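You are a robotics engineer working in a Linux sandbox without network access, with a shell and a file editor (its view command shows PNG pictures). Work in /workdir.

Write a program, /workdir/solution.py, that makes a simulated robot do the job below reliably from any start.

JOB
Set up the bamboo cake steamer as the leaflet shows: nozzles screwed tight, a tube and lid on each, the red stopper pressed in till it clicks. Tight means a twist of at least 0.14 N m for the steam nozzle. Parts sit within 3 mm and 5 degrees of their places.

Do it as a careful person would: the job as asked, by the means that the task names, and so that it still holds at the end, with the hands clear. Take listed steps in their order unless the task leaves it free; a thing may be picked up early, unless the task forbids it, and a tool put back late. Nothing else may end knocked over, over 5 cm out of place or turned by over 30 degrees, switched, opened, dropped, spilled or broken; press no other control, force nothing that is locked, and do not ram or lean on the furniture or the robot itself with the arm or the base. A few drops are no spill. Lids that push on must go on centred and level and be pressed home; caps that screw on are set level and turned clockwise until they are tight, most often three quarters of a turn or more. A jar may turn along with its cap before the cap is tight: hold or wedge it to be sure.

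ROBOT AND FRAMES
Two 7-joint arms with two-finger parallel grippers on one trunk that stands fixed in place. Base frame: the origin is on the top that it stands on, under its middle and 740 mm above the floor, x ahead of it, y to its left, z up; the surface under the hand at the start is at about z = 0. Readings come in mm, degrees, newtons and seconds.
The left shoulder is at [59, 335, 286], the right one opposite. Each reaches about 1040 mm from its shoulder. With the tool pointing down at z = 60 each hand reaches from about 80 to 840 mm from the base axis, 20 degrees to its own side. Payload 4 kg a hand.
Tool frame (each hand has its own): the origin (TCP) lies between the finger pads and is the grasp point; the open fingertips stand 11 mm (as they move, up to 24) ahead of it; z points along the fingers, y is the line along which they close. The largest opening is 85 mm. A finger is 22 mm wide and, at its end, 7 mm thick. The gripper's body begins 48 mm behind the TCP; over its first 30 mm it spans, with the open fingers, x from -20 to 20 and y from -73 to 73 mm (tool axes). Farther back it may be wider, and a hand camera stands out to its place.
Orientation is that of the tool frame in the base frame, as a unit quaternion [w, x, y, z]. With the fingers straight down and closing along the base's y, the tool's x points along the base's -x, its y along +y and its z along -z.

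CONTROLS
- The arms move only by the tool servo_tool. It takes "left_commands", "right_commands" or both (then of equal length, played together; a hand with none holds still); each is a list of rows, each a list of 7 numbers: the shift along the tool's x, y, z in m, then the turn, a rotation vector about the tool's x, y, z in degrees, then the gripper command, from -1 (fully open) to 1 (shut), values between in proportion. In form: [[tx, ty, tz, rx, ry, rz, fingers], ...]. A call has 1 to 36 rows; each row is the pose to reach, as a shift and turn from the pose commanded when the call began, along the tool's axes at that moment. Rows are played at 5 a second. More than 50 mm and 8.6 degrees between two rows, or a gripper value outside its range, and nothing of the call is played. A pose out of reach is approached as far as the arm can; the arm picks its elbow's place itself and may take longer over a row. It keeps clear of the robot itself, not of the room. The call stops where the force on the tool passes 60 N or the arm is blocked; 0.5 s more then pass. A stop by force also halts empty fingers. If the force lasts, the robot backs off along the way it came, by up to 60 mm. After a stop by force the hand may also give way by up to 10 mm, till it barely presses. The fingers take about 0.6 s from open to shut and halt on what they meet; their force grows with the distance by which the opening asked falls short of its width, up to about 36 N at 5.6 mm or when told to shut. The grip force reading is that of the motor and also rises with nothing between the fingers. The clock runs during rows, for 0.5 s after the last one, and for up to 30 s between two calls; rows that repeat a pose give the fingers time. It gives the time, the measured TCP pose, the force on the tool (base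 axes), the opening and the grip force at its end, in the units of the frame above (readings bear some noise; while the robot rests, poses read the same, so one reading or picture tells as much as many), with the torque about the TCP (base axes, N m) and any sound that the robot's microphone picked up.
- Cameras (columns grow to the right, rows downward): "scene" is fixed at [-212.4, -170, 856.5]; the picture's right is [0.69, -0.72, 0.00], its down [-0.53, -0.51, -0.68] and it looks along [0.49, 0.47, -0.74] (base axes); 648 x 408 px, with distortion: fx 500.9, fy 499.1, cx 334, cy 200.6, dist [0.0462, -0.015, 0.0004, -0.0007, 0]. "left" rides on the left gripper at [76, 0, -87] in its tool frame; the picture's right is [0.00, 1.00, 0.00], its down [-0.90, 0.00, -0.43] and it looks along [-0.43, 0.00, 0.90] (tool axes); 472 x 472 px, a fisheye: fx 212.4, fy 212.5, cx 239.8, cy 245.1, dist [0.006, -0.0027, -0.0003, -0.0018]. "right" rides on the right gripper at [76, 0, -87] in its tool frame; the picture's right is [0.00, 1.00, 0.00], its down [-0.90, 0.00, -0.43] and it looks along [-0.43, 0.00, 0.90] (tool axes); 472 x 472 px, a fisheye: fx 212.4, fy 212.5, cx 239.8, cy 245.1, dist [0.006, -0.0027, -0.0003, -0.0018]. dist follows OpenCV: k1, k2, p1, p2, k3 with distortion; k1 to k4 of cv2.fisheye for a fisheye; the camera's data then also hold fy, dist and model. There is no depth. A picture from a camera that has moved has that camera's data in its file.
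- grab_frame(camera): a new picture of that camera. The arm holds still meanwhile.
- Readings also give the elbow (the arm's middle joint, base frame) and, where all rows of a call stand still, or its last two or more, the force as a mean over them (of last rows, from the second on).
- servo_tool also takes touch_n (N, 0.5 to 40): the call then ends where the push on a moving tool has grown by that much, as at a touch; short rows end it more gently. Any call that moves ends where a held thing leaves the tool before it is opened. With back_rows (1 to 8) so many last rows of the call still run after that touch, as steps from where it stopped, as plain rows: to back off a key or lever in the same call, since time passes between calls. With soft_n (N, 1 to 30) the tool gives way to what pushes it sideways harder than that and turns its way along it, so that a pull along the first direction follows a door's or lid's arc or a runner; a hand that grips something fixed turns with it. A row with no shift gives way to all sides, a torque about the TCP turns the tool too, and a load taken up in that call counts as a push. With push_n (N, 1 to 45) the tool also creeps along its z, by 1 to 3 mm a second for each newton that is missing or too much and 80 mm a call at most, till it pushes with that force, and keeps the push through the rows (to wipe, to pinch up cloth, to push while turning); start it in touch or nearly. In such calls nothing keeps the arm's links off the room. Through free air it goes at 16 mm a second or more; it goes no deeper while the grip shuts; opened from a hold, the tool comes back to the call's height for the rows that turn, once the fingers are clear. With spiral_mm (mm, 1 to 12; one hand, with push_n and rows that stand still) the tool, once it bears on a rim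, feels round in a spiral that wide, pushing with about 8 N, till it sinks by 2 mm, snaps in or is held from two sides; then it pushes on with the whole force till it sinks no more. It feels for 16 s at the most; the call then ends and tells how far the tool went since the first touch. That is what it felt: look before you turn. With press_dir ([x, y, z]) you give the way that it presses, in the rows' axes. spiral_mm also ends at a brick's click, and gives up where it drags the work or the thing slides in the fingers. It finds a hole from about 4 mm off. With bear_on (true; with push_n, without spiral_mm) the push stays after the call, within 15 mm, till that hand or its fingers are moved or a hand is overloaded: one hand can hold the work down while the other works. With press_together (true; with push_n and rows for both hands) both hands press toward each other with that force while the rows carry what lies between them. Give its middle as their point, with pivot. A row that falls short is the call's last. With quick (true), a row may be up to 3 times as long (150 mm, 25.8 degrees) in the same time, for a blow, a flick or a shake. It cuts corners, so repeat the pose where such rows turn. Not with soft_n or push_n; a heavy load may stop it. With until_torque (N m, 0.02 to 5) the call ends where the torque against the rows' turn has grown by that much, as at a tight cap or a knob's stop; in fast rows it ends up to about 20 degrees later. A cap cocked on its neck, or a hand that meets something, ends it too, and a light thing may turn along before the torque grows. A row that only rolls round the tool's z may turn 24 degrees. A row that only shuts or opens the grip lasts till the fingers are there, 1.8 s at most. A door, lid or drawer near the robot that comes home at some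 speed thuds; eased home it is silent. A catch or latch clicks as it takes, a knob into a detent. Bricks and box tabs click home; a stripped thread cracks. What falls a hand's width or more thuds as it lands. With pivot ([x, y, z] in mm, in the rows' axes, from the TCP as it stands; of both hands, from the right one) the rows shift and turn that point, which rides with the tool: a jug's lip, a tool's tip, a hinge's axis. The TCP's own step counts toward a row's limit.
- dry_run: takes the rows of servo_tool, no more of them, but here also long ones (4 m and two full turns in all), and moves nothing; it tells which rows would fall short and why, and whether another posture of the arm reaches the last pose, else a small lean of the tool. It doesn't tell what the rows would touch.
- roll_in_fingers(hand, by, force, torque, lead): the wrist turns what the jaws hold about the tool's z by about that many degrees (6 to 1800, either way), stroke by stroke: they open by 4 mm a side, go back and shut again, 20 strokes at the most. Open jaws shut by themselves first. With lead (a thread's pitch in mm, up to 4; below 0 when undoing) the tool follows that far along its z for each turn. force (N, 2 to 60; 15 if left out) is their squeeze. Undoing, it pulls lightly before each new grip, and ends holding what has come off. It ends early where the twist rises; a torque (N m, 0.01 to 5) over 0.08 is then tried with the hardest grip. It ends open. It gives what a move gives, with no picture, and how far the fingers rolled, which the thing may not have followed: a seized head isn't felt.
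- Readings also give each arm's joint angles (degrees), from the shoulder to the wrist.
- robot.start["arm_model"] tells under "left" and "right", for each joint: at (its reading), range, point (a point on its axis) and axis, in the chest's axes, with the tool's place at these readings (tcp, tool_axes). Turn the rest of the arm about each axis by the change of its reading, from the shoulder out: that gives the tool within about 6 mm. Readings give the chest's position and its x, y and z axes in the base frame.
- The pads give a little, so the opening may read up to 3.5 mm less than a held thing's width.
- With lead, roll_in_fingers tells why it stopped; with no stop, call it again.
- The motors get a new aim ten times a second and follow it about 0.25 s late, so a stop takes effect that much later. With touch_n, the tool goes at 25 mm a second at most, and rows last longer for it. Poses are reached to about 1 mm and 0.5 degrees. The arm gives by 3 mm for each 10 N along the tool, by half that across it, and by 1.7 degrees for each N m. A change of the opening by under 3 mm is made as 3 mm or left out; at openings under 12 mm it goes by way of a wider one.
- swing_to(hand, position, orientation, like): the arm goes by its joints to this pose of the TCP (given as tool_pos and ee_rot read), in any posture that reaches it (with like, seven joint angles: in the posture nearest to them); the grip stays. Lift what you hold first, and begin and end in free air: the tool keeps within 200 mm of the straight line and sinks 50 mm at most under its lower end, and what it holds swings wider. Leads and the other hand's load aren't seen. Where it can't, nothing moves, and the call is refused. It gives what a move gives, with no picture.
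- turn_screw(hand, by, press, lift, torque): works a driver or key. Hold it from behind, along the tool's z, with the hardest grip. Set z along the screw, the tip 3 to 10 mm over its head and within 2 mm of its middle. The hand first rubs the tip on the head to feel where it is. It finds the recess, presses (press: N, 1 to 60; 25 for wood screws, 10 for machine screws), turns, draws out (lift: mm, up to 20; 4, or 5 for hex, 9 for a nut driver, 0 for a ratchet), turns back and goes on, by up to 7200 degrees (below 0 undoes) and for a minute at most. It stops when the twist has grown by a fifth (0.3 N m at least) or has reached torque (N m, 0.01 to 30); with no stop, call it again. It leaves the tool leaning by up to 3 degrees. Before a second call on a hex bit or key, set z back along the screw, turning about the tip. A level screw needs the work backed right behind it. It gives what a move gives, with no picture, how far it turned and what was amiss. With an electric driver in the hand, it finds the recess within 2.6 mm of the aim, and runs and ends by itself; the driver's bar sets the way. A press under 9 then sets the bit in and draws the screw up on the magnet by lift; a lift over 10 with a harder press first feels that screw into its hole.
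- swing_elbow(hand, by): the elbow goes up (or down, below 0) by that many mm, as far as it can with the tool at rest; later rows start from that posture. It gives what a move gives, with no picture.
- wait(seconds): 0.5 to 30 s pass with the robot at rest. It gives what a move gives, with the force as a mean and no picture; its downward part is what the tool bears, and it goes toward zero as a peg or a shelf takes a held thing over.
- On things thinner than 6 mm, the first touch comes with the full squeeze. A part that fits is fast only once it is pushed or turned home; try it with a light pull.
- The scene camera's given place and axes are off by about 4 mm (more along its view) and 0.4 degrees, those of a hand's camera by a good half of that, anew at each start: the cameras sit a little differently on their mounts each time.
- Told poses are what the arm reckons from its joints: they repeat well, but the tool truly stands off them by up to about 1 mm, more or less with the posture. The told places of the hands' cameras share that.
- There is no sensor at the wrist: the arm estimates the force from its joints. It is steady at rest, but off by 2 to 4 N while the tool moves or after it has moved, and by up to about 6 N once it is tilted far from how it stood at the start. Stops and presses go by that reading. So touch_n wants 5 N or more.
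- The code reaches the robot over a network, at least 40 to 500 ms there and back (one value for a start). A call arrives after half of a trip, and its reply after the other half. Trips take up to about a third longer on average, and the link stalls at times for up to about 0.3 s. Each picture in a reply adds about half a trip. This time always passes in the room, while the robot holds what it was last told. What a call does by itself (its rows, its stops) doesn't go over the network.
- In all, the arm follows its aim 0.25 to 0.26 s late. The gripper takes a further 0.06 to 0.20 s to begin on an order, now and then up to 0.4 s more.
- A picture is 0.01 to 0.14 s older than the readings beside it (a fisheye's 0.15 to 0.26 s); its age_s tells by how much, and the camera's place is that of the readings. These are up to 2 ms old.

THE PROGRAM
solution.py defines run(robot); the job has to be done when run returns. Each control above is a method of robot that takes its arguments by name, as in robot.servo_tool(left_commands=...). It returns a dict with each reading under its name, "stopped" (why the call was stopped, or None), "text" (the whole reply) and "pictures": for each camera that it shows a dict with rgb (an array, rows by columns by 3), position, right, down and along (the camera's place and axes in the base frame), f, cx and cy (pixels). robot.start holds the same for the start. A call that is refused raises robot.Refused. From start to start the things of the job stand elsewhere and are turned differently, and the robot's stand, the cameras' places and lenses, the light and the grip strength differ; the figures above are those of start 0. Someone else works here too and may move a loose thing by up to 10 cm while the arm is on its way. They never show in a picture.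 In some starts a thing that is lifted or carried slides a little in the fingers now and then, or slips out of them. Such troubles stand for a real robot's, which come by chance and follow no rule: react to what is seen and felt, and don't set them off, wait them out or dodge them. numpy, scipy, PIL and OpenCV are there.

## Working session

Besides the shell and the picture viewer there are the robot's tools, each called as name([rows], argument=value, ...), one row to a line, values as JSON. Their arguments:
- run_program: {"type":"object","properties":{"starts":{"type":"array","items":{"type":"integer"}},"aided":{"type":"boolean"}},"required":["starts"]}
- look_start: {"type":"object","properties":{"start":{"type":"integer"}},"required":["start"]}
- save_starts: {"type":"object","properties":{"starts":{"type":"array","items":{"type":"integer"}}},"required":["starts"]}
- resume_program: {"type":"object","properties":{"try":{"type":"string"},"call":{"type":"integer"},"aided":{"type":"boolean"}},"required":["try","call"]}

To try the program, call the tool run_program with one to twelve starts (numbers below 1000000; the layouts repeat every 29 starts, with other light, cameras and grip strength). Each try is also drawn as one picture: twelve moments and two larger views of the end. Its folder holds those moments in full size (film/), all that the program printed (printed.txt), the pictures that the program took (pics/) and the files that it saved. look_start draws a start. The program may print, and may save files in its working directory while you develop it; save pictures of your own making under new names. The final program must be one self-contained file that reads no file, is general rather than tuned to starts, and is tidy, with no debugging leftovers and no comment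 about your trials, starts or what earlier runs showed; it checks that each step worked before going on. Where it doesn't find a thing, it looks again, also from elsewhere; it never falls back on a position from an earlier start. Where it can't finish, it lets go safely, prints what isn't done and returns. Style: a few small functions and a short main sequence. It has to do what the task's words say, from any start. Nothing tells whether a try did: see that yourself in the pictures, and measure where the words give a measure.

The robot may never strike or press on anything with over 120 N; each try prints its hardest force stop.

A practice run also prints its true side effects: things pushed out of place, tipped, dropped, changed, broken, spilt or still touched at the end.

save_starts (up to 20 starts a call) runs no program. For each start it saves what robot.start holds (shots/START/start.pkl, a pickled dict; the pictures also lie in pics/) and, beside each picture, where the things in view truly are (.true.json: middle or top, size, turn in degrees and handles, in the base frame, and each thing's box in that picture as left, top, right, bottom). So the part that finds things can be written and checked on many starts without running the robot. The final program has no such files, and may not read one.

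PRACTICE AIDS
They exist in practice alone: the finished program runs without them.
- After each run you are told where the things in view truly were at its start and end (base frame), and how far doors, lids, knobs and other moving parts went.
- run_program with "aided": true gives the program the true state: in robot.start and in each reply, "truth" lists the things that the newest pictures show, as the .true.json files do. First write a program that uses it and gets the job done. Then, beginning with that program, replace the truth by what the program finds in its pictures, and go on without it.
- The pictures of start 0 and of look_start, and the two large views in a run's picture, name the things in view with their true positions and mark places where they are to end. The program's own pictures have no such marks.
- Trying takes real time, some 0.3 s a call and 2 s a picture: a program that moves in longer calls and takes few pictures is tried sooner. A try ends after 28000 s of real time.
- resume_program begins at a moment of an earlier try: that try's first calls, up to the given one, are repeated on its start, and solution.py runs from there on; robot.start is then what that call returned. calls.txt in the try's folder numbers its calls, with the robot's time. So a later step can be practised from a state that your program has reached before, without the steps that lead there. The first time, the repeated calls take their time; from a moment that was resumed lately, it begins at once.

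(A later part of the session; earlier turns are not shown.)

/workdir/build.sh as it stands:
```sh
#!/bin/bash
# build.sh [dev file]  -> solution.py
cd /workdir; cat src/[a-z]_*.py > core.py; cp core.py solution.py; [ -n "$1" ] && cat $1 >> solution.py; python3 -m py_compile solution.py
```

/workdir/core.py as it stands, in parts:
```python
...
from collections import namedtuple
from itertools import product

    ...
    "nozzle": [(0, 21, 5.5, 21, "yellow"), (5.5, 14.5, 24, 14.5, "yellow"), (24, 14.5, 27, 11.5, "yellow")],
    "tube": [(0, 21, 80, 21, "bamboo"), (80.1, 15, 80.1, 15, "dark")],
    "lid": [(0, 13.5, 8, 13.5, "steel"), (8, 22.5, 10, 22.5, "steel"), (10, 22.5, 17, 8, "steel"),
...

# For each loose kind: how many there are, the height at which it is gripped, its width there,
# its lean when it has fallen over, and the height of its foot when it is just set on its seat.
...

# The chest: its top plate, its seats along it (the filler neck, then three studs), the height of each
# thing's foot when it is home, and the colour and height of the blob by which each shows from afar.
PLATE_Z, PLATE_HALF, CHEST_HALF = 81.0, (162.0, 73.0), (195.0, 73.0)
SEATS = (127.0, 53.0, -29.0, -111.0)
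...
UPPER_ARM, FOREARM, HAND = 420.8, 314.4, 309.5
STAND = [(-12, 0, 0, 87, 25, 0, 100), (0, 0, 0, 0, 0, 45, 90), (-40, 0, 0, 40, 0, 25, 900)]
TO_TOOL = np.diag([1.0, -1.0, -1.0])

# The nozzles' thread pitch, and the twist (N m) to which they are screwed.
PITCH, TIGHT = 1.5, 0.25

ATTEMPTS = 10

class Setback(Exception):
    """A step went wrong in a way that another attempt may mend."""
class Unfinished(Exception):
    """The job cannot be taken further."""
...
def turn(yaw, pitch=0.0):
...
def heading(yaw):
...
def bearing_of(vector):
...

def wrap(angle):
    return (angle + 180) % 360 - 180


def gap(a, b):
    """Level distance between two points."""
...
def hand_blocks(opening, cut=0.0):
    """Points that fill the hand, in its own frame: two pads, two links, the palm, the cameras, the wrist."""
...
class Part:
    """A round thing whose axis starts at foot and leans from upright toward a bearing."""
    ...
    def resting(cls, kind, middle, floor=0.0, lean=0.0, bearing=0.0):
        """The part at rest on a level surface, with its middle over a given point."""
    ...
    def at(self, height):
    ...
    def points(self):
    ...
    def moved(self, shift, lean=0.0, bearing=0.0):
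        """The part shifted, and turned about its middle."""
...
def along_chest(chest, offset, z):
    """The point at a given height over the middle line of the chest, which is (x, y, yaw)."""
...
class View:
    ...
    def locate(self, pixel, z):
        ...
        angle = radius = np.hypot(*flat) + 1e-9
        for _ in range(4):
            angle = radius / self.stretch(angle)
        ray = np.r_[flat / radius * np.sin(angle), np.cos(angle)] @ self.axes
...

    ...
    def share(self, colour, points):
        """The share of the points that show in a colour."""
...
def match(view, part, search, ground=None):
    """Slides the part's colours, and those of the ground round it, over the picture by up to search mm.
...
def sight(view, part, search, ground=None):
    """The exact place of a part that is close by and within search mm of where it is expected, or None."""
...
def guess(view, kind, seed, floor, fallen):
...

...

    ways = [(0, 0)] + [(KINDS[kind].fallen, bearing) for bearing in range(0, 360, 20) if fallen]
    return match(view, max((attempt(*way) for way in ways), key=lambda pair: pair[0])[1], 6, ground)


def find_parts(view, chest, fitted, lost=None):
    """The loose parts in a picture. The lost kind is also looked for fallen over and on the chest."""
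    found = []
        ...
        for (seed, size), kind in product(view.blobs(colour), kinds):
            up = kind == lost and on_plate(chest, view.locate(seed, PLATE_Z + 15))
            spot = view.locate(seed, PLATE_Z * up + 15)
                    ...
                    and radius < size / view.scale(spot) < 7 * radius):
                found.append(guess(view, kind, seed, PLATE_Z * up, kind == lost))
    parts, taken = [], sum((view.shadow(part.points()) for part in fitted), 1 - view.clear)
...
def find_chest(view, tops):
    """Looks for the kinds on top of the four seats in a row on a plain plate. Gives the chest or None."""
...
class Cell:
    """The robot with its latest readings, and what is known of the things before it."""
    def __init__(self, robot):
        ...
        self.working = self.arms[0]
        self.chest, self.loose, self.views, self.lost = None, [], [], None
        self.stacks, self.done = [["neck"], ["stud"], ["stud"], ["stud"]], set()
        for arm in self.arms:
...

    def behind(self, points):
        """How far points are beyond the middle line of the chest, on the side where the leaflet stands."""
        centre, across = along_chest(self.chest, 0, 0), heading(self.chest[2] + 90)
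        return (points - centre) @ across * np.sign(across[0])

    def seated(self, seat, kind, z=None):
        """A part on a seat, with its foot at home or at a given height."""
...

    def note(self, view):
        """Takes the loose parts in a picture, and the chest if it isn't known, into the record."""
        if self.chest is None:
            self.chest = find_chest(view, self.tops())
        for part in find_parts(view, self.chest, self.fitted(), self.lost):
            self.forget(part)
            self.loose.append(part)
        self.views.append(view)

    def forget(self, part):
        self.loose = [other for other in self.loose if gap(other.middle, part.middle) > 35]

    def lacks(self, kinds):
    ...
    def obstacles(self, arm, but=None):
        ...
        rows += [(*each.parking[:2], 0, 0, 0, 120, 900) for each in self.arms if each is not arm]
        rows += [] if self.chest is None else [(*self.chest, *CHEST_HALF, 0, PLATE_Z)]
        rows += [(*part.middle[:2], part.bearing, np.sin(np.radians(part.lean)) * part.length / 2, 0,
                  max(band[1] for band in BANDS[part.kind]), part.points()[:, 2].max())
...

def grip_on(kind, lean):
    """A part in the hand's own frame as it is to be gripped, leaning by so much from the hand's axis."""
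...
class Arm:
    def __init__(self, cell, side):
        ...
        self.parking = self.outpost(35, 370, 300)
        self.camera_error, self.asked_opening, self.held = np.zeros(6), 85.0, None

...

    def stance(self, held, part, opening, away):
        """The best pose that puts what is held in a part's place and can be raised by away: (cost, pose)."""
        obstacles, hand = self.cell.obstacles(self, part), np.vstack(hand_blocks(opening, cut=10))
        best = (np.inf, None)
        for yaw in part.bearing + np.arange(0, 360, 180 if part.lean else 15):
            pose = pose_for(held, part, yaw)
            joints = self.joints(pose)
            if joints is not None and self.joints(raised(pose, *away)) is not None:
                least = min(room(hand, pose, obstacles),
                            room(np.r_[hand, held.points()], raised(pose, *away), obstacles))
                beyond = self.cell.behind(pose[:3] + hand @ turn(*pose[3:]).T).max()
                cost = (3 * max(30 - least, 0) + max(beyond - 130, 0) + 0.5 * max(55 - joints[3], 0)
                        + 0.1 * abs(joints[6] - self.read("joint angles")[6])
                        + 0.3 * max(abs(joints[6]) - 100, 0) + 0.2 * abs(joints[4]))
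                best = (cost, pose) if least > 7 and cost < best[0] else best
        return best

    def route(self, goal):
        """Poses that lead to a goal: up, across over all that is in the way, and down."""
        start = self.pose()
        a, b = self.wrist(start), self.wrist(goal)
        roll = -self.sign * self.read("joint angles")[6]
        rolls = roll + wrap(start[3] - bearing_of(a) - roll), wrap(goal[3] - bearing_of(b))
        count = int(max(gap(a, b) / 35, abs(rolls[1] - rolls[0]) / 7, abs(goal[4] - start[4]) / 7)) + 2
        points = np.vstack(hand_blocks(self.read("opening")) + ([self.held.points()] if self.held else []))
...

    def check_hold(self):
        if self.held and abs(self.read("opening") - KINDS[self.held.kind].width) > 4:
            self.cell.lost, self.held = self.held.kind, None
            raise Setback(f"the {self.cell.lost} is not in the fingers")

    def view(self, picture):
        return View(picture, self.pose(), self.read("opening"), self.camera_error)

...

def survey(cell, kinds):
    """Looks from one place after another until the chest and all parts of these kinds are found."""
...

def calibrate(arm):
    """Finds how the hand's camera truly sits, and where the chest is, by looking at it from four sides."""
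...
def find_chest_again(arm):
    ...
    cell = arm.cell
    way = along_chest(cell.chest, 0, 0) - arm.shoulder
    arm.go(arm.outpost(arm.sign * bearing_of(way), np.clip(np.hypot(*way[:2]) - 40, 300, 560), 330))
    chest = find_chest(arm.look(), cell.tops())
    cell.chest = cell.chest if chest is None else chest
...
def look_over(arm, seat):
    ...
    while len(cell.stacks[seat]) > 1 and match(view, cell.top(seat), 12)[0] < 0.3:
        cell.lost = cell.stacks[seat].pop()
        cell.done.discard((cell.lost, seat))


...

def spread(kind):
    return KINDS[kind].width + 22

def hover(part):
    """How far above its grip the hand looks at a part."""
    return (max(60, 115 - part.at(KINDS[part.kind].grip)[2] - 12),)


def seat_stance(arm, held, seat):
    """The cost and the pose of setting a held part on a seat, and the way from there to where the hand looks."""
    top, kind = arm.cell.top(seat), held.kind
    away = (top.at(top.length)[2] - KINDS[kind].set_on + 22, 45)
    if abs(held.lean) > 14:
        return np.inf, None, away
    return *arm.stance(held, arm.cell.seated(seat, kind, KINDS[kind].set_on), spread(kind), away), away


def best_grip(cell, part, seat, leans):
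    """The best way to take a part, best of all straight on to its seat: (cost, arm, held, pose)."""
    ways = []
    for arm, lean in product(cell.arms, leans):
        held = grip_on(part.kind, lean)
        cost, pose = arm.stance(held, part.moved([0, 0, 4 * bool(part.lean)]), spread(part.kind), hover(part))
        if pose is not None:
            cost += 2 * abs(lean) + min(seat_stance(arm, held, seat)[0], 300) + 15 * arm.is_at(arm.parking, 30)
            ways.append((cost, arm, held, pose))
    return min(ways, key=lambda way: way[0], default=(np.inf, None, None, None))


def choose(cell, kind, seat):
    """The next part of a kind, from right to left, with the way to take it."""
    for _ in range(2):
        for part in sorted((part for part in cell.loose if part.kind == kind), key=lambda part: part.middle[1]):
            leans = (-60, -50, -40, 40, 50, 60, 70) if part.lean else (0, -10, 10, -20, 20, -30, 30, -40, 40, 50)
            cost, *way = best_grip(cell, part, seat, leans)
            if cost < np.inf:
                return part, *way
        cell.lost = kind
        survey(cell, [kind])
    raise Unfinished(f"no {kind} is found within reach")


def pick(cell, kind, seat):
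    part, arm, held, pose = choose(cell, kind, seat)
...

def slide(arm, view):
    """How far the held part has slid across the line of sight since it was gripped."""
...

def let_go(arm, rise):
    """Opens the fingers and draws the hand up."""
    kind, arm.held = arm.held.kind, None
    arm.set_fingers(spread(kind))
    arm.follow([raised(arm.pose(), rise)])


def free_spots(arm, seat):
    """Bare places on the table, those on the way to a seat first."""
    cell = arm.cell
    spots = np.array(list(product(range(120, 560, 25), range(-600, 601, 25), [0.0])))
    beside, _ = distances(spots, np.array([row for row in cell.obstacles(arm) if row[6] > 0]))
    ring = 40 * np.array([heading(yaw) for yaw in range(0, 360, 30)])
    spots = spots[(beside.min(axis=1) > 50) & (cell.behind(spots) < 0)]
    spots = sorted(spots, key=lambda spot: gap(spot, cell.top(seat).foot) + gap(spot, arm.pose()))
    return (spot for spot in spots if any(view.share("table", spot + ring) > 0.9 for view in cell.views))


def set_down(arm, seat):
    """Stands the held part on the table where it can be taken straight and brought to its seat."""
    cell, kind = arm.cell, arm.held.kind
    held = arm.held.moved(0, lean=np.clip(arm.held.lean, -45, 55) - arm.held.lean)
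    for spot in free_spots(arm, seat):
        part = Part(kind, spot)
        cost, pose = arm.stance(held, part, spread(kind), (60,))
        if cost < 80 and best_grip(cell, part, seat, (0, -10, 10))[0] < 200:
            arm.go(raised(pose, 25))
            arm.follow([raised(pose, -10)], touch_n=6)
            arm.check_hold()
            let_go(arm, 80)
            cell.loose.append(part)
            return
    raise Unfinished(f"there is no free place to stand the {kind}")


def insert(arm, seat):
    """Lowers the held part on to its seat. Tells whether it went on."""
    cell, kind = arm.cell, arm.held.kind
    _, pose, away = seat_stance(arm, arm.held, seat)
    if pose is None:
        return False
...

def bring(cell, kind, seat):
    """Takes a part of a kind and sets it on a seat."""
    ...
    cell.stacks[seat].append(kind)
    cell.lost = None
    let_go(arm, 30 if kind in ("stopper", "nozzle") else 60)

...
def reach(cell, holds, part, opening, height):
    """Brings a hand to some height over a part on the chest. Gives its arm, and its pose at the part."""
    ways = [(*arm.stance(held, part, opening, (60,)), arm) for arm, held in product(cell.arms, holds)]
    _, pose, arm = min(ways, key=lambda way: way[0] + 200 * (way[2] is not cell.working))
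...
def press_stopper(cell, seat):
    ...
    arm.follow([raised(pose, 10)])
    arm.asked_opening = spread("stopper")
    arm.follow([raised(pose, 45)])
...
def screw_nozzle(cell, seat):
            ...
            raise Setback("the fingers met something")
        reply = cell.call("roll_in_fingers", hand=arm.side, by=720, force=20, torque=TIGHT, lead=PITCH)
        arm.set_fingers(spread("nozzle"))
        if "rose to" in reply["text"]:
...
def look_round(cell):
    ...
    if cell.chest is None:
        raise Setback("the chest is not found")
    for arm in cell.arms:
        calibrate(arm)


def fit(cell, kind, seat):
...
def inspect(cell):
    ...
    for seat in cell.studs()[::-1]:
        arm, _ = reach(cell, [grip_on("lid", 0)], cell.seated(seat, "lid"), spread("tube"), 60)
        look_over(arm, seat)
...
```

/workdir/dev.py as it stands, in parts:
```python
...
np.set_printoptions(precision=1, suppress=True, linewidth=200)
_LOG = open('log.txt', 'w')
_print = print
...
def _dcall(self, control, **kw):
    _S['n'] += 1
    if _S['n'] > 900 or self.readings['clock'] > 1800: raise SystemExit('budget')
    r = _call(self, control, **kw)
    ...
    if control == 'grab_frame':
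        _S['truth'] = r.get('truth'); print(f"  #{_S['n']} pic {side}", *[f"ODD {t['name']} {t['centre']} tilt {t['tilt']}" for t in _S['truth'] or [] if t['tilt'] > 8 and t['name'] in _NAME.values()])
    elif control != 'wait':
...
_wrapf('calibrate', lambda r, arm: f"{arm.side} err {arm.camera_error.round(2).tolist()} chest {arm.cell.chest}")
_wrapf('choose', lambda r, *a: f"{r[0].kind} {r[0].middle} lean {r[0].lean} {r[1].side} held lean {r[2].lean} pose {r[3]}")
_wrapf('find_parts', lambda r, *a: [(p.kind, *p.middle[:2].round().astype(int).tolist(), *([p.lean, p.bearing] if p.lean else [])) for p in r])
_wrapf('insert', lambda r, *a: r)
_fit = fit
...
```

View /workdir/o.png

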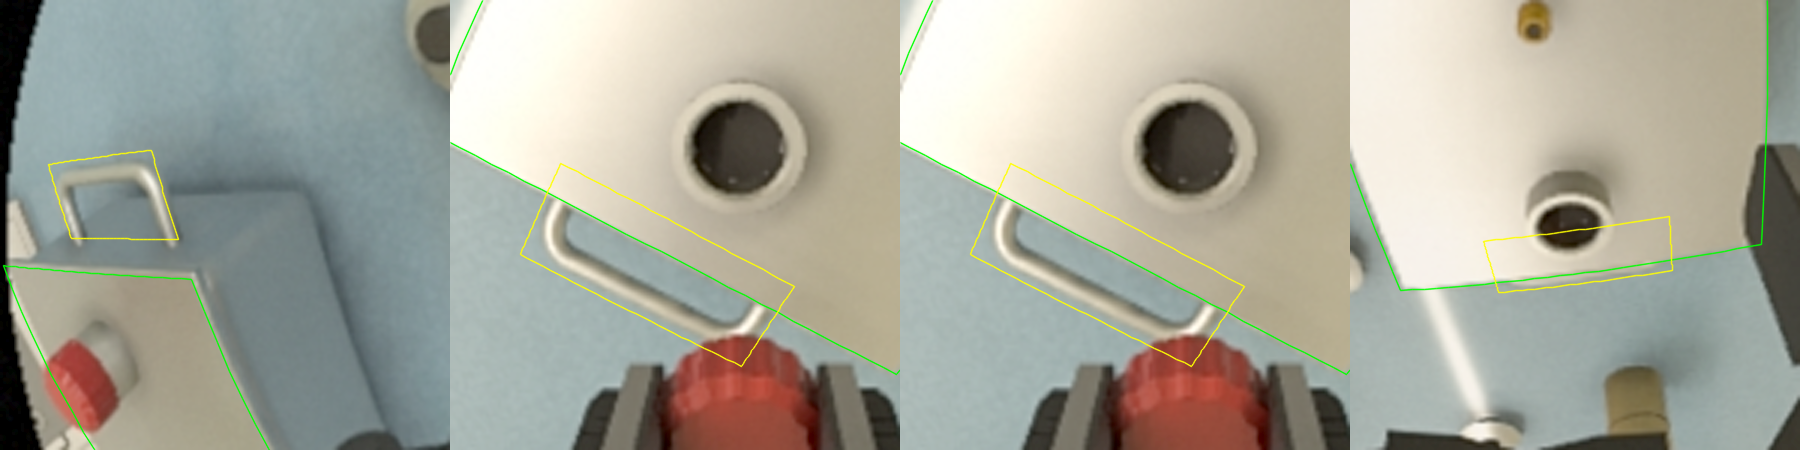

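```bash
cd /workdir && cp -r src src_v2
python3 - <<'E'
import re
def sub(f,a,b):
    s=open(f).read(); assert s.count(a)==1,(f,a,s.count(a)); open(f,'w').write(s.replace(a,b))
def between(f,a,b,new):
    s=open(f).read(); i=s.index(a); j=s.index(b,i) if b else len(s); open(f,'w').write(s[:i]+new+s[j:])
A,B,C,D,E=['src/'+n for n in ('a_head.py','b_vision.py','c_world.py','d_arm.py','e_skills.py')]
sub(A,'"tube": [(0, 21, 80, 21, "bamboo"),','"tube": [(-0.1, 15, -0.1, 15, "dark"), (0, 21, 80, 21, "bamboo"),')
between(A,'# For each loose kind','# The chest:','''# For each loose kind: how many there are; the height and width of its grip when it stands, and when it has
# fallen; the other leans at which it can rest; the lean from which it rights itself; the turn after which
# it is alike end for end; and the height of its foot when it is just set on its seat.
Kind = namedtuple("Kind", "count grip width waist girth rests rights period set_on")
KINDS = {"stopper": Kind(1, 24.0, 31.7, 16, 31.7, (90, 65, 180), 12, 360, 84.0),
         "nozzle": Kind(3, 19.0, 28.6, 4, 42.0, (109, 180), 35, 360, 86.0),
         "tube": Kind(3, 60.0, 41.6, 40, 41.6, (90,), 8, 180, 87.0),
         "lid": Kind(3, 29.5, 16.4, 9, 45.0, (121, 180), 25, 360, 159.0)}

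''')
sub(A,'''PLATE_Z, PLATE_HALF, CHEST_HALF = 81.0, (162.0, 73.0), (195.0, 73.0)''','''PLATE_Z, PLATE_HALF, HANDLE_Z, HANDLE_HALF = 81.0, (162.0, 73.0), 62.0, (192.0, 38.0)''')
sub(A,'STAND = [(-12, 0, 0, 87, 25, 0, 100), (0, 0, 0, 0, 0, 45, 90),','STAND = [(-13, 0, 0, 87, 25, 0, 105), (0, 0, 0, 0, 0, 50, 85),')
sub(A,'TO_TOOL = np.diag([1.0, -1.0, -1.0])\n','TO_TOOL = np.diag([1.0, -1.0, -1.0])\n\n# How far a hand can pitch either way with its fingertips on the table.\nPITCH_RANGE = (-58, 42)\n')
sub(A,'PITCH, TIGHT = 1.5, 0.25','LEAD, TIGHT = 1.5, 0.25'); sub(E,'lead=PITCH','lead=LEAD')
sub(A,'ATTEMPTS = 10','ATTEMPTS = 12')

sub(B,'''def wrap(angle):
    return (angle + 180) % 360 - 180''','''def wrap(angle, period=360):
    return (angle + period / 2) % period - period / 2''')
sub(B,'''    ways = [(0, 0)] + [(KINDS[kind].fallen, bearing) for bearing in range(0, 360, 20) if fallen]
''','''    ways = [(0, 0)] + [(lean, bearing) for lean in KINDS[kind].rests if fallen
                       for bearing in range(0, KINDS[kind].period if lean < 180 else 1, 20)]
''')
sub(B,'''def find_parts(view, chest, fitted, lost=None):
    """The loose parts in a picture. The lost kind is also looked for fallen over and on the chest."""''','''def find_parts(view, chest, fitted, upset):
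    """The loose parts in a picture. Kinds that may be upset are also looked for fallen over and on the chest."""''')
sub(B,'up = kind == lost and','up = kind in upset and'); sub(B,'PLATE_Z * up, kind == lost))','PLATE_Z * up, kind in upset))')

sub(C,'''        self.chest, self.loose, self.views, self.lost = None, [], [], None
''','''        self.chest, self.backward, self.loose, self.views, self.upset = None, None, [], [], set()
''')
between(C,'    def behind(self, points):','    def seated','''    def behind(self, points):
        """How far points are beyond the middle line of the chest, toward the leaflet."""
        return (points - along_chest(self.chest, 0, 0)) @ self.backward

''')
between(C,'    def note(self, view):','    def forget','''    def note(self, view):
        """Takes the loose parts in a picture, and the chest if it isn't known, into the record."""
        self.views.append(view)
        views = [view]
        if self.chest is None:
            self.chest, self.loose, views = find_chest(view, self.tops()), [], self.views
        for each in views:
            for part in find_parts(each, self.chest, self.fitted(), self.upset):
                self.forget(part)
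                self.loose.append(part)

''')
sub(C,'''        rows += [] if self.chest is None else [(*self.chest, *CHEST_HALF, 0, PLATE_Z)]
''','''        if self.chest is not None:
            rows += [(*self.chest, *PLATE_HALF, 0, PLATE_Z), (*self.chest, *HANDLE_HALF, 0, HANDLE_Z)]
''')
between(C,'def grip_on',None,'''def spread(part):
    """The opening with which the fingers go down round a part."""
    return (KINDS[part.kind].girth if part.lean else KINDS[part.kind].width) + 22


def grip_on(part, lean):
    """A part in the hand's own frame as it is to be gripped, leaning by so much from the hand's axis."""
    kind, axis = KINDS[part.kind], turn(0, lean)[:, 2]
    if part.lean:
        return Part(part.kind, (0, 0, -14.5) - kind.waist * axis, lean)
    return Part(part.kind, (0, 0, -12) - (kind.grip + 11 * (abs(axis).sum() - 1)) * axis, lean)


def shortfall(held):
    """By how much a held part still leans when the hand has pitched it as near upright as it can."""
    return held.lean + np.clip(-held.lean, *PITCH_RANGE)


def pose_for(held, part, yaw):
    """The pose at which what the hand holds is in the place of a part."""
    lean = np.copysign(part.lean, np.cos(np.radians(yaw - part.bearing)))
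    pitch = wrap(lean - held.lean, KINDS[part.kind].period)
    return np.r_[part.middle - turn(yaw, pitch) @ held.middle, yaw, pitch]

''')

sub(D,'''        self.camera_error, self.asked_opening, self.held = np.zeros(6), 85.0, None''','''        self.camera_error, self.asked_opening, self.held, self.origin = np.zeros(6), 85.0, None, None''')
between(D,'    def stance(','    def route','''    def stance(self, held, part, opening, away):
        """The best pose that puts what is held in a part's place and can be raised by away: (cost, pose)."""
        obstacles, hand = self.cell.obstacles(self, part), np.vstack(hand_blocks(opening, cut=10))
        ways = []
        for offset in range(0, 360, 15):
            pose = pose_for(held, part, part.bearing + offset)
            askew = abs(np.sin(np.radians(offset)) * np.sin(np.radians(part.lean)))
            fits = PITCH_RANGE[0] - 1 < pose[4] < PITCH_RANGE[1] + 1 and askew * part.length < 42
            joints = self.joints(pose) if fits else None
            if joints is not None:
                ways.append((400 * askew + 0.5 * max(55 - joints[3], 0) + 0.3 * max(abs(joints[6]) - 100, 0)
                             + 0.1 * abs(joints[6] - self.read("joint angles")[6]) + 0.2 * abs(joints[4]), pose))
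        best = (np.inf, None)
        for cost, pose in sorted(ways, key=lambda way: way[0]):
            clear = raised(pose, *away)
            if cost < best[0] and self.joints(clear) is not None:
                least = min(room(hand, pose, obstacles), room(hand, clear, obstacles),
                            room(held.points(), clear, obstacles) + 12 * (not away[1]))
                beyond = self.cell.behind(pose[:3] + hand @ turn(*pose[3:]).T).max()
                cost += 3 * max(30 - least, 0) + max(beyond - 130, 0)
                best = (cost, pose) if least > 7 and cost < best[0] else best
        return best

''')
between(D,'    def check_hold','    def view','''    def check_hold(self):
        if self.held and self.read("opening") < 10:
            kind, self.held = self.held.kind, None
            self.cell.upset.add(kind)
            raise Setback(f"the {kind} is not in the fingers")

''')

between(E,'def survey','def calibrate','''def overlook(arm, point):
    """A pose high over a point, or as near as is in easy reach."""
    way = point - arm.shoulder
    return arm.outpost(arm.sign * bearing_of(way), np.clip(np.hypot(*way[:2]) - 20, 300, 560), 310)


def survey(cell, kinds):
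    """Looks from one place after another until the chest and all parts of these kinds are found."""
    ends = [] if cell.chest is None else [along_chest(cell.chest, offset, 0) for offset in (0, -190, 190)]
    places = [(cell.working, overlook(cell.working, end)) for end in ends]
    places += [(arm, arm.outpost(bearing, radius, 300)) for arm in cell.arms
               for bearing, radius in ((35, 370), (-10, 330), (-60, 330), (-25, 520), (70, 330))]
    for arm, pose in places:
        if cell.lacks(kinds):
            arm.go(pose)
            cell.note(arm.look())


''')
sub(E,'''    way = along_chest(cell.chest, 0, 0) - arm.shoulder
    arm.go(arm.outpost(arm.sign * bearing_of(way), np.clip(np.hypot(*way[:2]) - 40, 300, 560), 330))
''','''    arm.go(overlook(arm, along_chest(cell.chest, 0, 0)))
''')
sub(E,'''        cell.lost = cell.stacks[seat].pop()
        cell.done.discard((cell.lost, seat))
''','''        kind = cell.stacks[seat].pop()
        cell.upset.add(kind)
        cell.done.discard((kind, seat))
''')
between(E,'def spread(kind)','def slide','''def hover(part):
    """How far above its grip, and back from it, the hand looks at a part."""
    return max(60, 103 - part.at(KINDS[part.kind].grip)[2]), 0


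def seat_stance(arm, held, seat):
    """The cost and the pose of setting a held part on a seat, and the way from there to where the hand looks."""
    top, part = arm.cell.top(seat), arm.cell.seated(seat, held.kind, KINDS[held.kind].set_on)
    away = (top.at(top.length)[2] - part.foot[2] + 22, 45)
    if abs(held.lean) > 14:
        return np.inf, None, away
    return *arm.stance(held, part, spread(part), away), away


def best_grip(cell, part, seat, leans=range(-170, 181, 10)):
    """The best way to take a part, best of all straight on to its seat: (cost, arm, held, pose)."""
    ways = []
    for arm, lean in product(cell.arms, leans):
        held = grip_on(part, lean)
        cost, pose = arm.stance(held, part, spread(part), hover(part))
        if pose is not None:
            short = abs(shortfall(held))
            cost += 2 * abs(pose[4]) + 3 * short + 200 * (short > KINDS[part.kind].rights)
            cost += 15 * arm.is_at(arm.parking, 30) + 40 * (not arm.camera_error.any())
            ways.append((cost + min(seat_stance(arm, held, seat)[0], 300), arm, held, pose))
    return min(ways, key=lambda way: way[0], default=(np.inf, None, None, None))


def choose(cell, kind, seat):
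    """The next part of a kind, upset ones first and then from right to left, with the way to take it."""
    for _ in range(2):
        survey(cell, [kind])
        parts = [part for part in cell.loose if part.kind == kind]
        for part in sorted(parts, key=lambda part: (part.foot[2] < 5, part.middle[1])):
            cost, *way = best_grip(cell, part, seat)
            if cost < np.inf:
                return part, *way
        cell.upset.add(kind)
        for part in parts:
            cell.forget(part)
    raise Unfinished(f"no {kind} is found within reach")


def approach(cell, kind, seat):
    """Brings a hand over a part and sights it from there. Gives the part, the arm, the grip and its pose."""
    for _ in range(3):
        part, arm, held, pose = choose(cell, kind, seat)
        arm.asked_opening = spread(part)
        arm.go(raised(pose, *hover(part)))
        view = arm.look()
        cell.forget(part)
        cell.note(view)
        exact = sight(view, next((other for other in cell.loose if gap(other.middle, part.middle) < 35), part), 12)
        if exact and (exact.kind, exact.lean) == (kind, part.lean) and gap(exact.middle, part.middle) < 20:
            swerve = wrap(exact.bearing - part.bearing, KINDS[kind].period) * (0 < part.lean < 180)
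            pose = pose_for(held, exact, pose[3] + swerve)
            hand = np.vstack(hand_blocks(spread(part), cut=10))
            cell.forget(part)
            cell.loose.append(exact)
            if abs(swerve) < 30 and room(hand, pose, cell.obstacles(arm, exact)) > 2:
                return exact, arm, held, pose
        cell.upset.add(kind)
    raise Setback(f"the {kind} is not as it was seen")


def pick(cell, kind, seat):
    """Takes a part of a kind. Gives the arm that holds it."""
    part, arm, held, pose = approach(cell, kind, seat)
    if arm.follow([raised(pose, *hover(part)), pose], touch_n=9):
        cell.upset.add(kind)
        raise Setback("the fingers met something")
    arm.set_fingers(0)
    cell.forget(part)
    pose = arm.pose()
    arm.held = held.moved((part.middle - pose[:3]) @ turn(*pose[3:]) * (1, 0, 1) - held.middle)
    arm.origin = (part, pose)
    arm.check_hold()
    return arm


''')
between(E,'def let_go','def bring','''def let_go(arm, rise):
    """Opens the fingers and draws the hand up."""
    arm.held = None
    arm.set_fingers(min(arm.read("opening") + 22, 85))
    arm.follow([raised(arm.pose(), rise)])


def free_spots(arm, seat):
    """Bare places on the table, those on the way to a seat first."""
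    cell = arm.cell
    spots = np.array(list(product(range(120, 601, 30), range(-600, 601, 30), [0.0])))
    beside, _ = distances(spots, np.array([row for row in cell.obstacles(arm) if row[6] > 0]))
    ring = 45 * np.array([heading(yaw) for yaw in range(0, 360, 30)])
    spots = spots[(beside.min(axis=1) > 50) & (cell.behind(spots) < 0)]
    spots = sorted(spots, key=lambda spot: gap(spot, cell.top(seat).foot) + gap(spot, arm.pose()))
    return (spot for spot in spots if any(view.share("table", spot + ring) > 0.9 for view in cell.views))


def resting_place(arm, seat):
    """Where to put the held part for a better grip, upright if the hand can turn it that far: (part, pose).
    Failing all else, it is the place from which it was taken."""
    kind, lean = arm.held.kind, arm.held.lean
    rest = KINDS[kind].rests[0] * (abs(shortfall(arm.held)) > KINDS[kind].rights)
    held = arm.held.moved(0, lean=np.copysign(rest, lean) - np.clip(np.copysign(rest, lean) - lean, *PITCH_RANGE) - lean)
    least, best = np.inf, arm.origin
    for spot, bearing in product(islice(free_spots(arm, seat), 120), range(0, 360 if rest else 1, 45)):
        part = Part.resting(kind, spot, 0, rest, bearing)
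        cost, pose = arm.stance(held, part.moved([0, 0, 12]), arm.read("opening") + 22, (50, 0))
        if cost < least:
            cost += best_grip(arm.cell, part, seat, range(-80, 91, 10) if rest else (0, -10, 10))[0]
        if cost < least:
            least, best = cost, (part, pose)
        if least < (560 if rest else 160):
            break
    return best


def set_down(arm, seat):
    """Puts the held part down gently."""
    part, pose = resting_place(arm, seat)
    arm.go(raised(pose, 20))
    arm.follow([raised(pose, -30)], touch_n=6)
    arm.check_hold()
    let_go(arm, 80)
    arm.cell.loose.append(part)


def insert(arm, seat):
    """Lowers the held part on to its seat, feeling round for it if need be. Tells whether it went on."""
    cell, kind = arm.cell, arm.held.kind
    _, pose, away = seat_stance(arm, arm.held, seat)
    if pose is None or abs(arm.read("opening") - KINDS[kind].width) > 4:
        return False
    arm.go(raised(pose, *away))
    view = arm.look()
    found = sight(view, cell.top(seat), 20)
    if found is None:
        find_chest_again(arm)
    cell.chest[:2] += (found.foot - cell.top(seat).foot)[:2]
    if slide(arm, view) > 3:
        return False
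    pose = pose_for(arm.held, cell.seated(seat, kind, KINDS[kind].set_on), pose[3])
    arm.follow([raised(pose, away[0]), raised(pose, away[0] - 15)])
    arm.follow([raised(pose, away[0] - 16)])
    arm.check_hold()
    arm.follow([raised(pose, -6)], touch_n=7)
    if arm.pose()[2] > pose[2] + 3:
        arm.servo([arm.pose()] * 2, push_n=8, spiral_mm=4, press_dir=(-arm.tool_axes()[2]).tolist())
    arm.check_hold()
    if arm.pose()[2] > pose[2] + 3:
        arm.follow([raised(pose, away[0])])
        return False
    return True


''')
sub(A,'from itertools import product','from itertools import islice, product')
sub(E,'    cell.lost = None\n','')
sub(E,'arm.stance(held, part, opening, (60,))','arm.stance(held, part, opening, (60, 0))')
sub(E,'arm.asked_opening = spread("stopper")','arm.asked_opening = spread(stopper)')
sub(E,'''    for _ in range(4):
        arm, pose = reach(cell, [grip_on("nozzle", 0)], cell.seated(seat, "nozzle", 87), spread("nozzle"), 30)''','''    nozzle = cell.seated(seat, "nozzle", 87)
    for _ in range(4):
        arm, pose = reach(cell, [grip_on(nozzle, 0)], nozzle, spread(nozzle), 30)''')
sub(E,'arm.set_fingers(spread("nozzle"))','arm.set_fingers(spread(nozzle))')
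sub(E,'''        arm, _ = reach(cell, [grip_on("lid", 0)], cell.seated(seat, "lid"), spread("tube"), 60)''','''        lid = cell.seated(seat, "lid")
        arm, _ = reach(cell, [grip_on(lid, 0)], lid, 64, 60)''')
sub(E,'''        raise Setback("the chest is not found")
''','''        raise Setback("the chest is not found")
    cell.backward = heading(cell.chest[2] + 90)
    if sum(cell.behind(part.middle) for part in cell.loose) > 0:
        cell.backward *= -1
''')
E
cat > t_plan.py <<'E'
from core import *; from data import *; import time,sys
np.set_printoptions(precision=0,suppress=True)
class R:
    Refused=KeyError
    def __init__(s,st): s.start=st
def setup(s):
    st=start(s); T=true(s); ch=[t for t in T if t[0]=='chest'][0]; cell=Cell(R(st)); cell.chest=np.r_[ch[1][:2],ch[2]]
    cell.loose=[Part.resting(k,c) for k,c,y in T if k in KINDS]; cell.views=[a.view(st['pictures'][a.side]) for a in cell.arms]
    cell.backward=heading(cell.chest[2]+90); m=np.mean([cell.behind(p.middle) for p in cell.loose])
    if m>0: cell.backward*=-1
    for a in cell.arms: a.camera_error[0]=1e-6
    cell.info=f"mean {abs(m):.0f} leaflet {[round(cell.behind(t[1])) for t in T if t[0]=='leaflet'][:1]}"
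    return cell
if __name__=='__main__':
  for s in range(29):
    cell=setup(s); line=''; t0=time.time()
    for kind, seat in cell.steps_left():
        P=sorted((p for p in cell.loose if p.kind==kind),key=lambda p:p.middle[1])
        if not P: line+=' ??'; cell.stacks[seat].append(kind); continue
        part=P[0]; cost,arm,held,pose=best_grip(cell,part,seat)
        cell.forget(part)
        if arm is None: line+=f' NONE({kind},{part.middle})'
        else:
            line+=f' {arm.side[0]}{held.lean or ""}'+(f'[{cost:.0f}]' if cost>70 and cost<300 else '')
            if seat_stance(arm,held,seat)[1] is None:
                cell.readings[arm.side+'_tool_pos']=pose[:3]; arm.held=held; arm.origin=(None,None)
                p,_=resting_place(arm,seat); line+=f'->{p.foot[:2]}' if p else '->NOSPOT'
        cell.stacks[seat].append(kind)
    print(s,cell.info,line,f'{time.time()-t0:.1f}s')
E
./build.sh dev.py && python3 t_plan.py
```

```text
0 mean 133 leaflet [273]  r l l-20->[240. 330.] l-10 r l l r l-10 r-10->[210. 210.] 5.3s
1 mean 175 leaflet [233]  l r l r r l r-20->[240. 300.] l l r 4.7s
2 mean 176 leaflet [236]  l l l l-30->[240. 420.] r r10[141] l[92] l l l 4.2s
3 mean 146 leaflet [254]  r l l r l10 r l l l l 4.4s
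4 mean 98 leaflet [235]  r l r r r l l r l l 4.5s
5 mean 230 leaflet [220]  l r r l r r-10[111] l r r l-20->[270. 360.] 4.3s
6 mean 207 leaflet [247]  r-10 l l l-10 r r r10[104] r-40->[ 300. -120.] l l 4.3s
7 mean 144 leaflet [248]  r l r r r l l r r l 4.1s
8 mean 103 leaflet [286]  r l-30->[ 210. -210.] l l r l l[86] r l l-30->[210. 330.] 5.0s
9 mean 67 leaflet [279]  l l10[76] l r r l r r l l[89] 4.7s
10 mean 135 leaflet [241]  r l-10 l l r l l l l l 4.6s
11 mean 142 leaflet [258]  r r l r l l r r r-20->[ 300. -270.] l 4.4s
12 mean 167 leaflet [238]  l r r r-10[113] r l-10 l-30->[270. 330.] r l l 4.0s
13 mean 120 leaflet [252]  r r r l l-10 l[88] r l r-10 r 4.9s
14 mean 193 leaflet [221]  r l r l-10 r l l l l l-10 4.0s
15 mean 139 leaflet [274]  r l10 l r r l l l-10 l l 4.0s
16 mean 186 leaflet [255]  l l10 l l r r-10[135] l-10 l l l 4.0s
17 mean 145 leaflet [280]  l l r r l l l l l l 4.5s
18 mean 116 leaflet [227]  l l r l l l r r r r 3.9s
19 mean 137 leaflet [238]  r l r-10[116] l-10 r r l r l l 4.1s
20 mean 199 leaflet [231]  l r l r r l l-20->[270. 330.] l-10[111] l l 4.4s
21 mean 122 leaflet [220]  r r-10[75] l r l l l r l l 4.1s
22 mean 144 leaflet [246]  r-10 l r l r[102] l l-30->[270. 300.] l l l 4.1s
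23 mean 129 leaflet [249]  r-10 r l r r r r r l-10[104] r 3.8s
24 mean 140 leaflet [259]  r l l l r l-20->[240. 360.] l l l l 3.9s
25 mean 174 leaflet []  l-10 l l l-10 l l l r-10->[270. 300.] l l 4.7s
26 mean 142 leaflet [260]  r l r l r r-10[95] l r r l 4.3s
27 mean 121 leaflet [253]  r l r10 r r l r r-10 l r-10[85] 4.2s
28 mean 149 leaflet [231]  r r l l r r l l l r 4.2s
```

```bash
cd /workdir && python3 - <<'E'
s=open('dev.py').read()
s=s.replace("> 900 or self.readings['clock'] > 1800","> 1100 or self.readings['clock'] > 2600")
s=s.replace("""ODD {t['name']} {t['centre']} tilt {t['tilt']}" for t in _S['truth'] or [] if t['tilt'] > 8 and t['name'] in _NAME.values()])""","""ODD {t['name']} {t['centre']} tilt {t['tilt']}" for t in _S['truth'] or [] if t['tilt'] > 8 and t['name'] in _NAME.values() and t['centre'][2] < 106]); _TR.write(_json.dumps([_S['n'], _S['truth']]) + '\\n'); _TR.flush()""")
s=s.replace("_LOG = open(","import json as _json\n_TR = open('truth.txt', 'w')\n_LOG = open(")
s=s.replace("_wrapf('insert'","_wrapf('resting_place', lambda r, *a: f'{r[0].middle} lean {r[0].lean} {r[0].bearing} pose {r[1]}')\n_wrapf('insert'")
s=s.replace("{r[0].middle} lean {r[0].lean} {r[1].side}","{r[0].middle} lean {r[0].lean} b {r[0].bearing:.0f} {r[1].side}")
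open('dev.py','w').write(s)
E
cat > drop.py <<'E'

# ======================= forced drops and aim errors
_D = dict(rng=None, armed=False, plan=None, n={}, bad=set(), off=0)
_pick = pick
def pick(cell, kind, seat):
    if _D['rng'] is None:
        _D['rng'] = rng = np.random.default_rng(int(cell.robot.start['pictures']['left']['rgb'].sum()))
        _D['plan'] = {('stopper', 1), ('nozzle', int(rng.integers(1, 4))), ('nozzle', int(rng.integers(1, 5))), ('tube', int(rng.integers(1, 4))), ('lid', int(rng.integers(1, 4))), ('lid', int(rng.integers(1, 5)))}
    arm = _pick(cell, kind, seat)
    if abs(arm.held.lean) < 14:
        _D['n'][kind] = _D['n'].get(kind, 0) + 1
        _D['armed'] = (kind, _D['n'][kind]) in _D['plan']
    return arm
_call2 = Cell.call
def _dropcall(self, control, **kw):
    key = self.working.side + '_commands'
    if _D['armed'] and control == 'servo_tool' and key in kw and len(kw[key]) >= 6 and self.working.held:
        _D['armed'] = False
        rows = kw[key]; k = int(_D['rng'].integers(2, max(3, min(len(rows) - 3, 8))))
        rows = [r[:6] + [r[6] if i < k else -1] for i, r in enumerate(rows[:k + 5])]
        print('DROP', self.working.held.kind)
        _call2(self, control, **{key: rows})
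        r = dict(_call2(self, control, **{key: [[0, 0, 0, 0, 0, 0, 1]]})); r['stopped'] = 'dropped'
        return r
    if control == 'servo_tool' and kw.get('touch_n') == 7 and _D['rng'].random() < _OFFSET:
        a = _D['rng'].uniform(0, 6.28); d = [0.0028 * np.cos(a), 0.0028 * np.sin(a), 0, 0, 0, 0, 0]; print('OFFSET', self.working.held.kind)
        _call2(self, control, **{key: [[*d[:6], 1]]})
    return _call2(self, control, **kw)
Cell.call = _dropcall
_OFFSET = 0.35
_persist = persist
def persist(cell, step, *a):
    if step is fit and a[1] in _D['bad']:
        cell.done.add(a); return True
    ok = _persist(cell, step, *a)
    if step is fit and not ok:
        print('FAILED', *a); _print('FAILED', *a); _D['bad'].add(a[1]); cell.done.add(a)
        if cell.working.held: _persist(cell, stand_back)
        return True
    return ok
E
cat dev.py drop.py > dev_drop.py && ./build.sh dev_drop.py
```

```text
(no output)
```

run_program(starts=[54,56,35,50,62,68], aided=true)

```text
start 54: the simulator could not run this start; take another

start 56: the simulator could not run this start; take another

start 35: the simulator could not run this start; take another

start 50: the program ran to its end; ended at 1333 s after 506 calls; force stops 0; side effects: none; picture: runs/014_start50/film.png
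truly, at the start (base frame, mm): steam chest middle [369.0, -53.0, 48.0], turned -90.0 degrees; bamboo tube middle [355.0, 310.0, 40.0], turned -137.0 degrees; tube lid middle [359.0, -366.0, 17.0], turned 152.0 degrees; bamboo tube middle [298.0, 244.0, 40.0], turned -178.0 degrees; tube lid middle [246.0, -307.0, 17.0], turned -73.0 degrees; bamboo tube middle [204.0, -191.0, 40.0], turned -86.0 degrees; tube lid middle [174.0, -102.0, 17.0], turned -153.0 degrees; steam nozzle middle [200.0, 79.0, 14.0], turned 49.0 degrees; steam nozzle middle [105.0, 21.0, 14.0], turned -122.0 degrees; steam nozzle middle [108.0, 191.0, 14.0], turned -129.0 degrees; filler stopper middle [418.0, -294.0, 15.0], turned 12.0 degrees; leaflet middle [589.0, 12.0, 133.0], turned -82.0 degrees
truly, at the end (base frame, mm): steam chest middle [369.0, -53.0, 48.0], turned -90.0 degrees; bamboo tube middle [368.0, 59.0, 126.0], turned -79.0 degrees; tube lid middle [369.0, -105.0, 175.0], turned -149.0 degrees; bamboo tube middle [368.0, -23.0, 126.0], turned 128.0 degrees; tube lid middle [349.0, -62.0, 96.0], turned 1.0 degrees; bamboo tube middle [369.0, -105.0, 126.0], turned -57.0 degrees; tube lid middle [369.0, -24.0, 175.0], turned -151.0 degrees; steam nozzle middle [369.0, -23.0, 95.0], turned -21.0 degrees; steam nozzle middle [369.0, -105.0, 95.0], turned -43.0 degrees; steam nozzle middle [368.0, 59.0, 95.0], turned 161.0 degrees; filler stopper middle [124.0, -299.0, 16.0], turned 59.0 degrees; kopitiam cup middle [697.0, -582.0, 33.0], turned -60.0 degrees; coarse rice flour box middle [730.0, 450.0, 80.0], turned -82.0 degrees
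FAILED stopper 0
FAILED lid 3

start 62: the program ran to its end; ended at 2065 s after 1091 calls; force stops 0; side effects: none; picture: runs/014_start62/film.png
truly, at the start (base frame, mm): steam chest middle [361.0, 48.0, 48.0], turned -92.0 degrees; bamboo tube middle [326.0, 418.0, 40.0], turned 131.0 degrees; tube lid middle [128.0, -16.0, 17.0], turned -152.0 degrees; bamboo tube middle [420.0, 330.0, 40.0], turned -115.0 degrees; tube lid middle [225.0, -46.0, 17.0], turned 120.0 degrees; bamboo tube middle [414.0, -278.0, 40.0], turned -86.0 degrees; tube lid middle [307.0, 309.0, 17.0], turned -89.0 degrees; steam nozzle middle [201.0, 233.0, 14.0], turned 141.0 degrees; steam nozzle middle [283.0, -224.0, 14.0], turned -151.0 degrees; steam nozzle middle [125.0, 103.0, 14.0], turned -146.0 degrees; filler stopper middle [210.0, 54.0, 15.0], turned -2.0 degrees; leaflet middle [599.0, 129.0, 133.0], turned -80.0 degrees
truly, at the end (base frame, mm): steam chest middle [361.0, 48.0, 48.0], turned -92.0 degrees; bamboo tube middle [150.0, 348.0, 21.0], turned 10.0 degrees; tube lid middle [128.0, -16.0, 17.0], turned -152.0 degrees; bamboo tube middle [358.0, -3.0, 126.0], turned -162.0 degrees; tube lid middle [247.0, 27.0, 17.0], turned -164.0 degrees; bamboo tube middle [799.0, -265.0, 20.0], turned 1.0 degrees; tube lid middle [307.0, 309.0, 17.0], turned -89.0 degrees; steam nozzle middle [365.0, 160.0, 95.0], turned 85.0 degrees; steam nozzle middle [359.0, -4.0, 95.0], turned -120.0 degrees; steam nozzle middle [362.0, 78.0, 95.0], turned 78.0 degrees; filler stopper middle [237.0, -12.0, 15.0], turned 31.0 degrees; coarse rice flour box middle [730.0, 550.0, 80.0], turned -82.0 degrees; grated palm sugar jar middle [710.0, 420.0,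 55.0], turned -96.0 degrees
FAILED stopper 0
FAILED tube 2
FAILED tube 3
FAILED lid 1

start 68: the simulator could not run this start; take another
```

```bash
cd /workdir; ls runs | grep 014; ls runs/014_start50 runs/014_start54; cat > brief.py <<'E'
import sys,re
run=sys.argv[1]; a=sys.argv[2] if len(sys.argv)>2 else ''; n=int(sys.argv[3]) if len(sys.argv)>3 else 60
L=open(f'runs/{run}/log.txt').read().split('\n')
i=next(k for k,l in enumerate(L) if a in l); out=0
for l in L[i:]:
    if re.match(r'\s+#\d+ [\d.]+ ',l) and not re.search(r'TOUCH|spira|stopped|heard',l): continue
    l=re.sub(r' cpu \S+| J\[.*?\]| Tz\S+','',l); l=re.sub(r' +',' ',l).replace('[ ','[').replace('ODD ','!')
    print(l[:200]); out+=1
    if out>=n: break
E
python3 brief.py 014_start50 '== stopper' 45
```

```text
014_start35
014_start50
014_start54
014_start56
014_start62
014_start68
runs/014_start50:
calls.txt
film
film.png
log.txt
pics
printed.txt
solution.py
truth.txt

runs/014_start54:
log.txt
pics
printed.txt
solution.py
truth.txt
== stopper seat 0 clock 90.3 real 72
 choose: stopper [415.2 -293.5 14.5] lean 0.0 b 0 right held lean 0 pose [415.2 -293.5 36. 105. 0. ]
 #43 pic right
 find_parts: [('stopper', 418, -295), ('lid', 249, -306)]
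 sight stopper at [417.6 -295.3 14.5] score 0.96 q 0.99 -> [-0. 0.9 0. ] (0.0, 16) true [418.0, -294.0, 15.0] tilt 0 z [0.0, 29.0]
DROP stopper
 #46 104.2 r servo_t right=6 [390.8 -218.4 150.8 -240. -0. ] F[0.4 -1.5 -1.1] o85.2 {'heard': 'thud'}
fit stopper 0 - the stopper is not in the fingers
 #51 pic right !filler stopper [357.0, -285.0, 16.0] tilt 90
 find_parts: [('lid', 176, -102), ('stopper', 358, -285, 90.0, 20.0), ('lid', 359, -364), ('tube', 204, -191), ('lid', 246, -307)]
== stopper seat 0 clock 110.1 real 89
 choose: stopper [357.7 -285.4 15.7] lean 90.0 b 20 right held lean 70 pose [361.5 -290.7 29.3 305. 20. ]
 #55 pic right !filler stopper [357.0, -285.0, 16.0] tilt 90
 find_parts: [('lid', 247, -307), ('stopper', 358, -286, 90.0, 20.0), ('lid', 358, -367)]
 sight stopper at [357.7 -286.4 15.7] score 0.91 q 0.68 -> [-1.5 -0. 0. ] (90.0, 26) true [357.0, -285.0, 16.0] tilt 90 z [-3.0, 35.0]
 insert: False
 resting_place: [180. 150. 14.5] lean 0.0 0.0 pose [168. 153.2 35.7 345. -58. ]
 #60 140.2 r servo_t right=2 touch=6 [167.8 152.9 22. -15.1 -58. ] F[1. 0. 3.6] o29.6 TOUCH 
fit stopper 0 - it needs a new grip
 #66 pic right !filler stopper [177.0, 150.0, 16.0] tilt 90
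 find_parts: [('nozzle', 202, 80), ('stopper', 178, 151, 90.0, 80.0), ('tube', 202, -190), ('lid', 361, -369), ('tube', 354, 309)]
== stopper seat 0 clock 146.8 real 124
 choose: stopper [177.7 151.3 15.7] lean 90.0 b 80 right held lean 60 pose [179.2 159.9 28.3 80. 30. ]
fit stopper 0 - the arm does not get there
 #73 pic right !filler stopper [177.0, 150.0, 16.0] tilt 90
 find_parts: [('tube', 356, 310), ('tube', 299, 244), ('lid', 174, -103)]
== stopper seat 0 clock 155.9 real 133
 choose: stopper [177.7 151.3 15.7] lean 90.0 b 80 right held lean 60 pose [179.2 159.9 28.3 80. 30. ]
fit stopper 0 - the arm does not get there
 #80 pic right !filler stopper [177.0, 150.0, 16.0] tilt 90
 find_parts: [('tube', 298, 244), ('lid', 174, -102), ('tube', 355, 309), ('tube', 206, -187)]
== stopper seat 0 clock 164.1 real 142
 choose: stopper [177.7 151.3 15.7] lean 90.0 b 80 right held lean 60 pose [179.2 159.9 28.3 80. 30. ]
fit stopper 0 - the arm does not get there
 #87 pic right !filler stopper [177.0, 150.0, 16.0] tilt 90
 find_parts: [('tube', 298, 244), ('tube', 355, 309), ('lid', 174, -102), ('tube', 201, -186)]
== stopper seat 0 clock 172.5 real 150
 choose: stopper [177.7 151.3 15.7] lean 90.0 b 80 right held lean 60 pose [179.2 159.9 28.3 80. 30. ]
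fit stopper 0 - the arm does not get there
 #94 pic right !filler stopper [177.0, 150.0, 16.0] tilt 90
 find_parts: [('tube', 298, 244), ('tube', 355, 309), ('lid', 176, -103), ('tube', 201, -186)]
== stopper seat 0 clock 180.8 real 158
 choose: stopper [177.7 151.3 15.7] lean 90.0 b 80 right held lean 60 pose [179.2 159.9 28.3 80. 30. ]
fit stopper 0 - the arm does not get there
 #101 pic right !filler stopper [177.0, 150.0, 16.0] tilt 90
```

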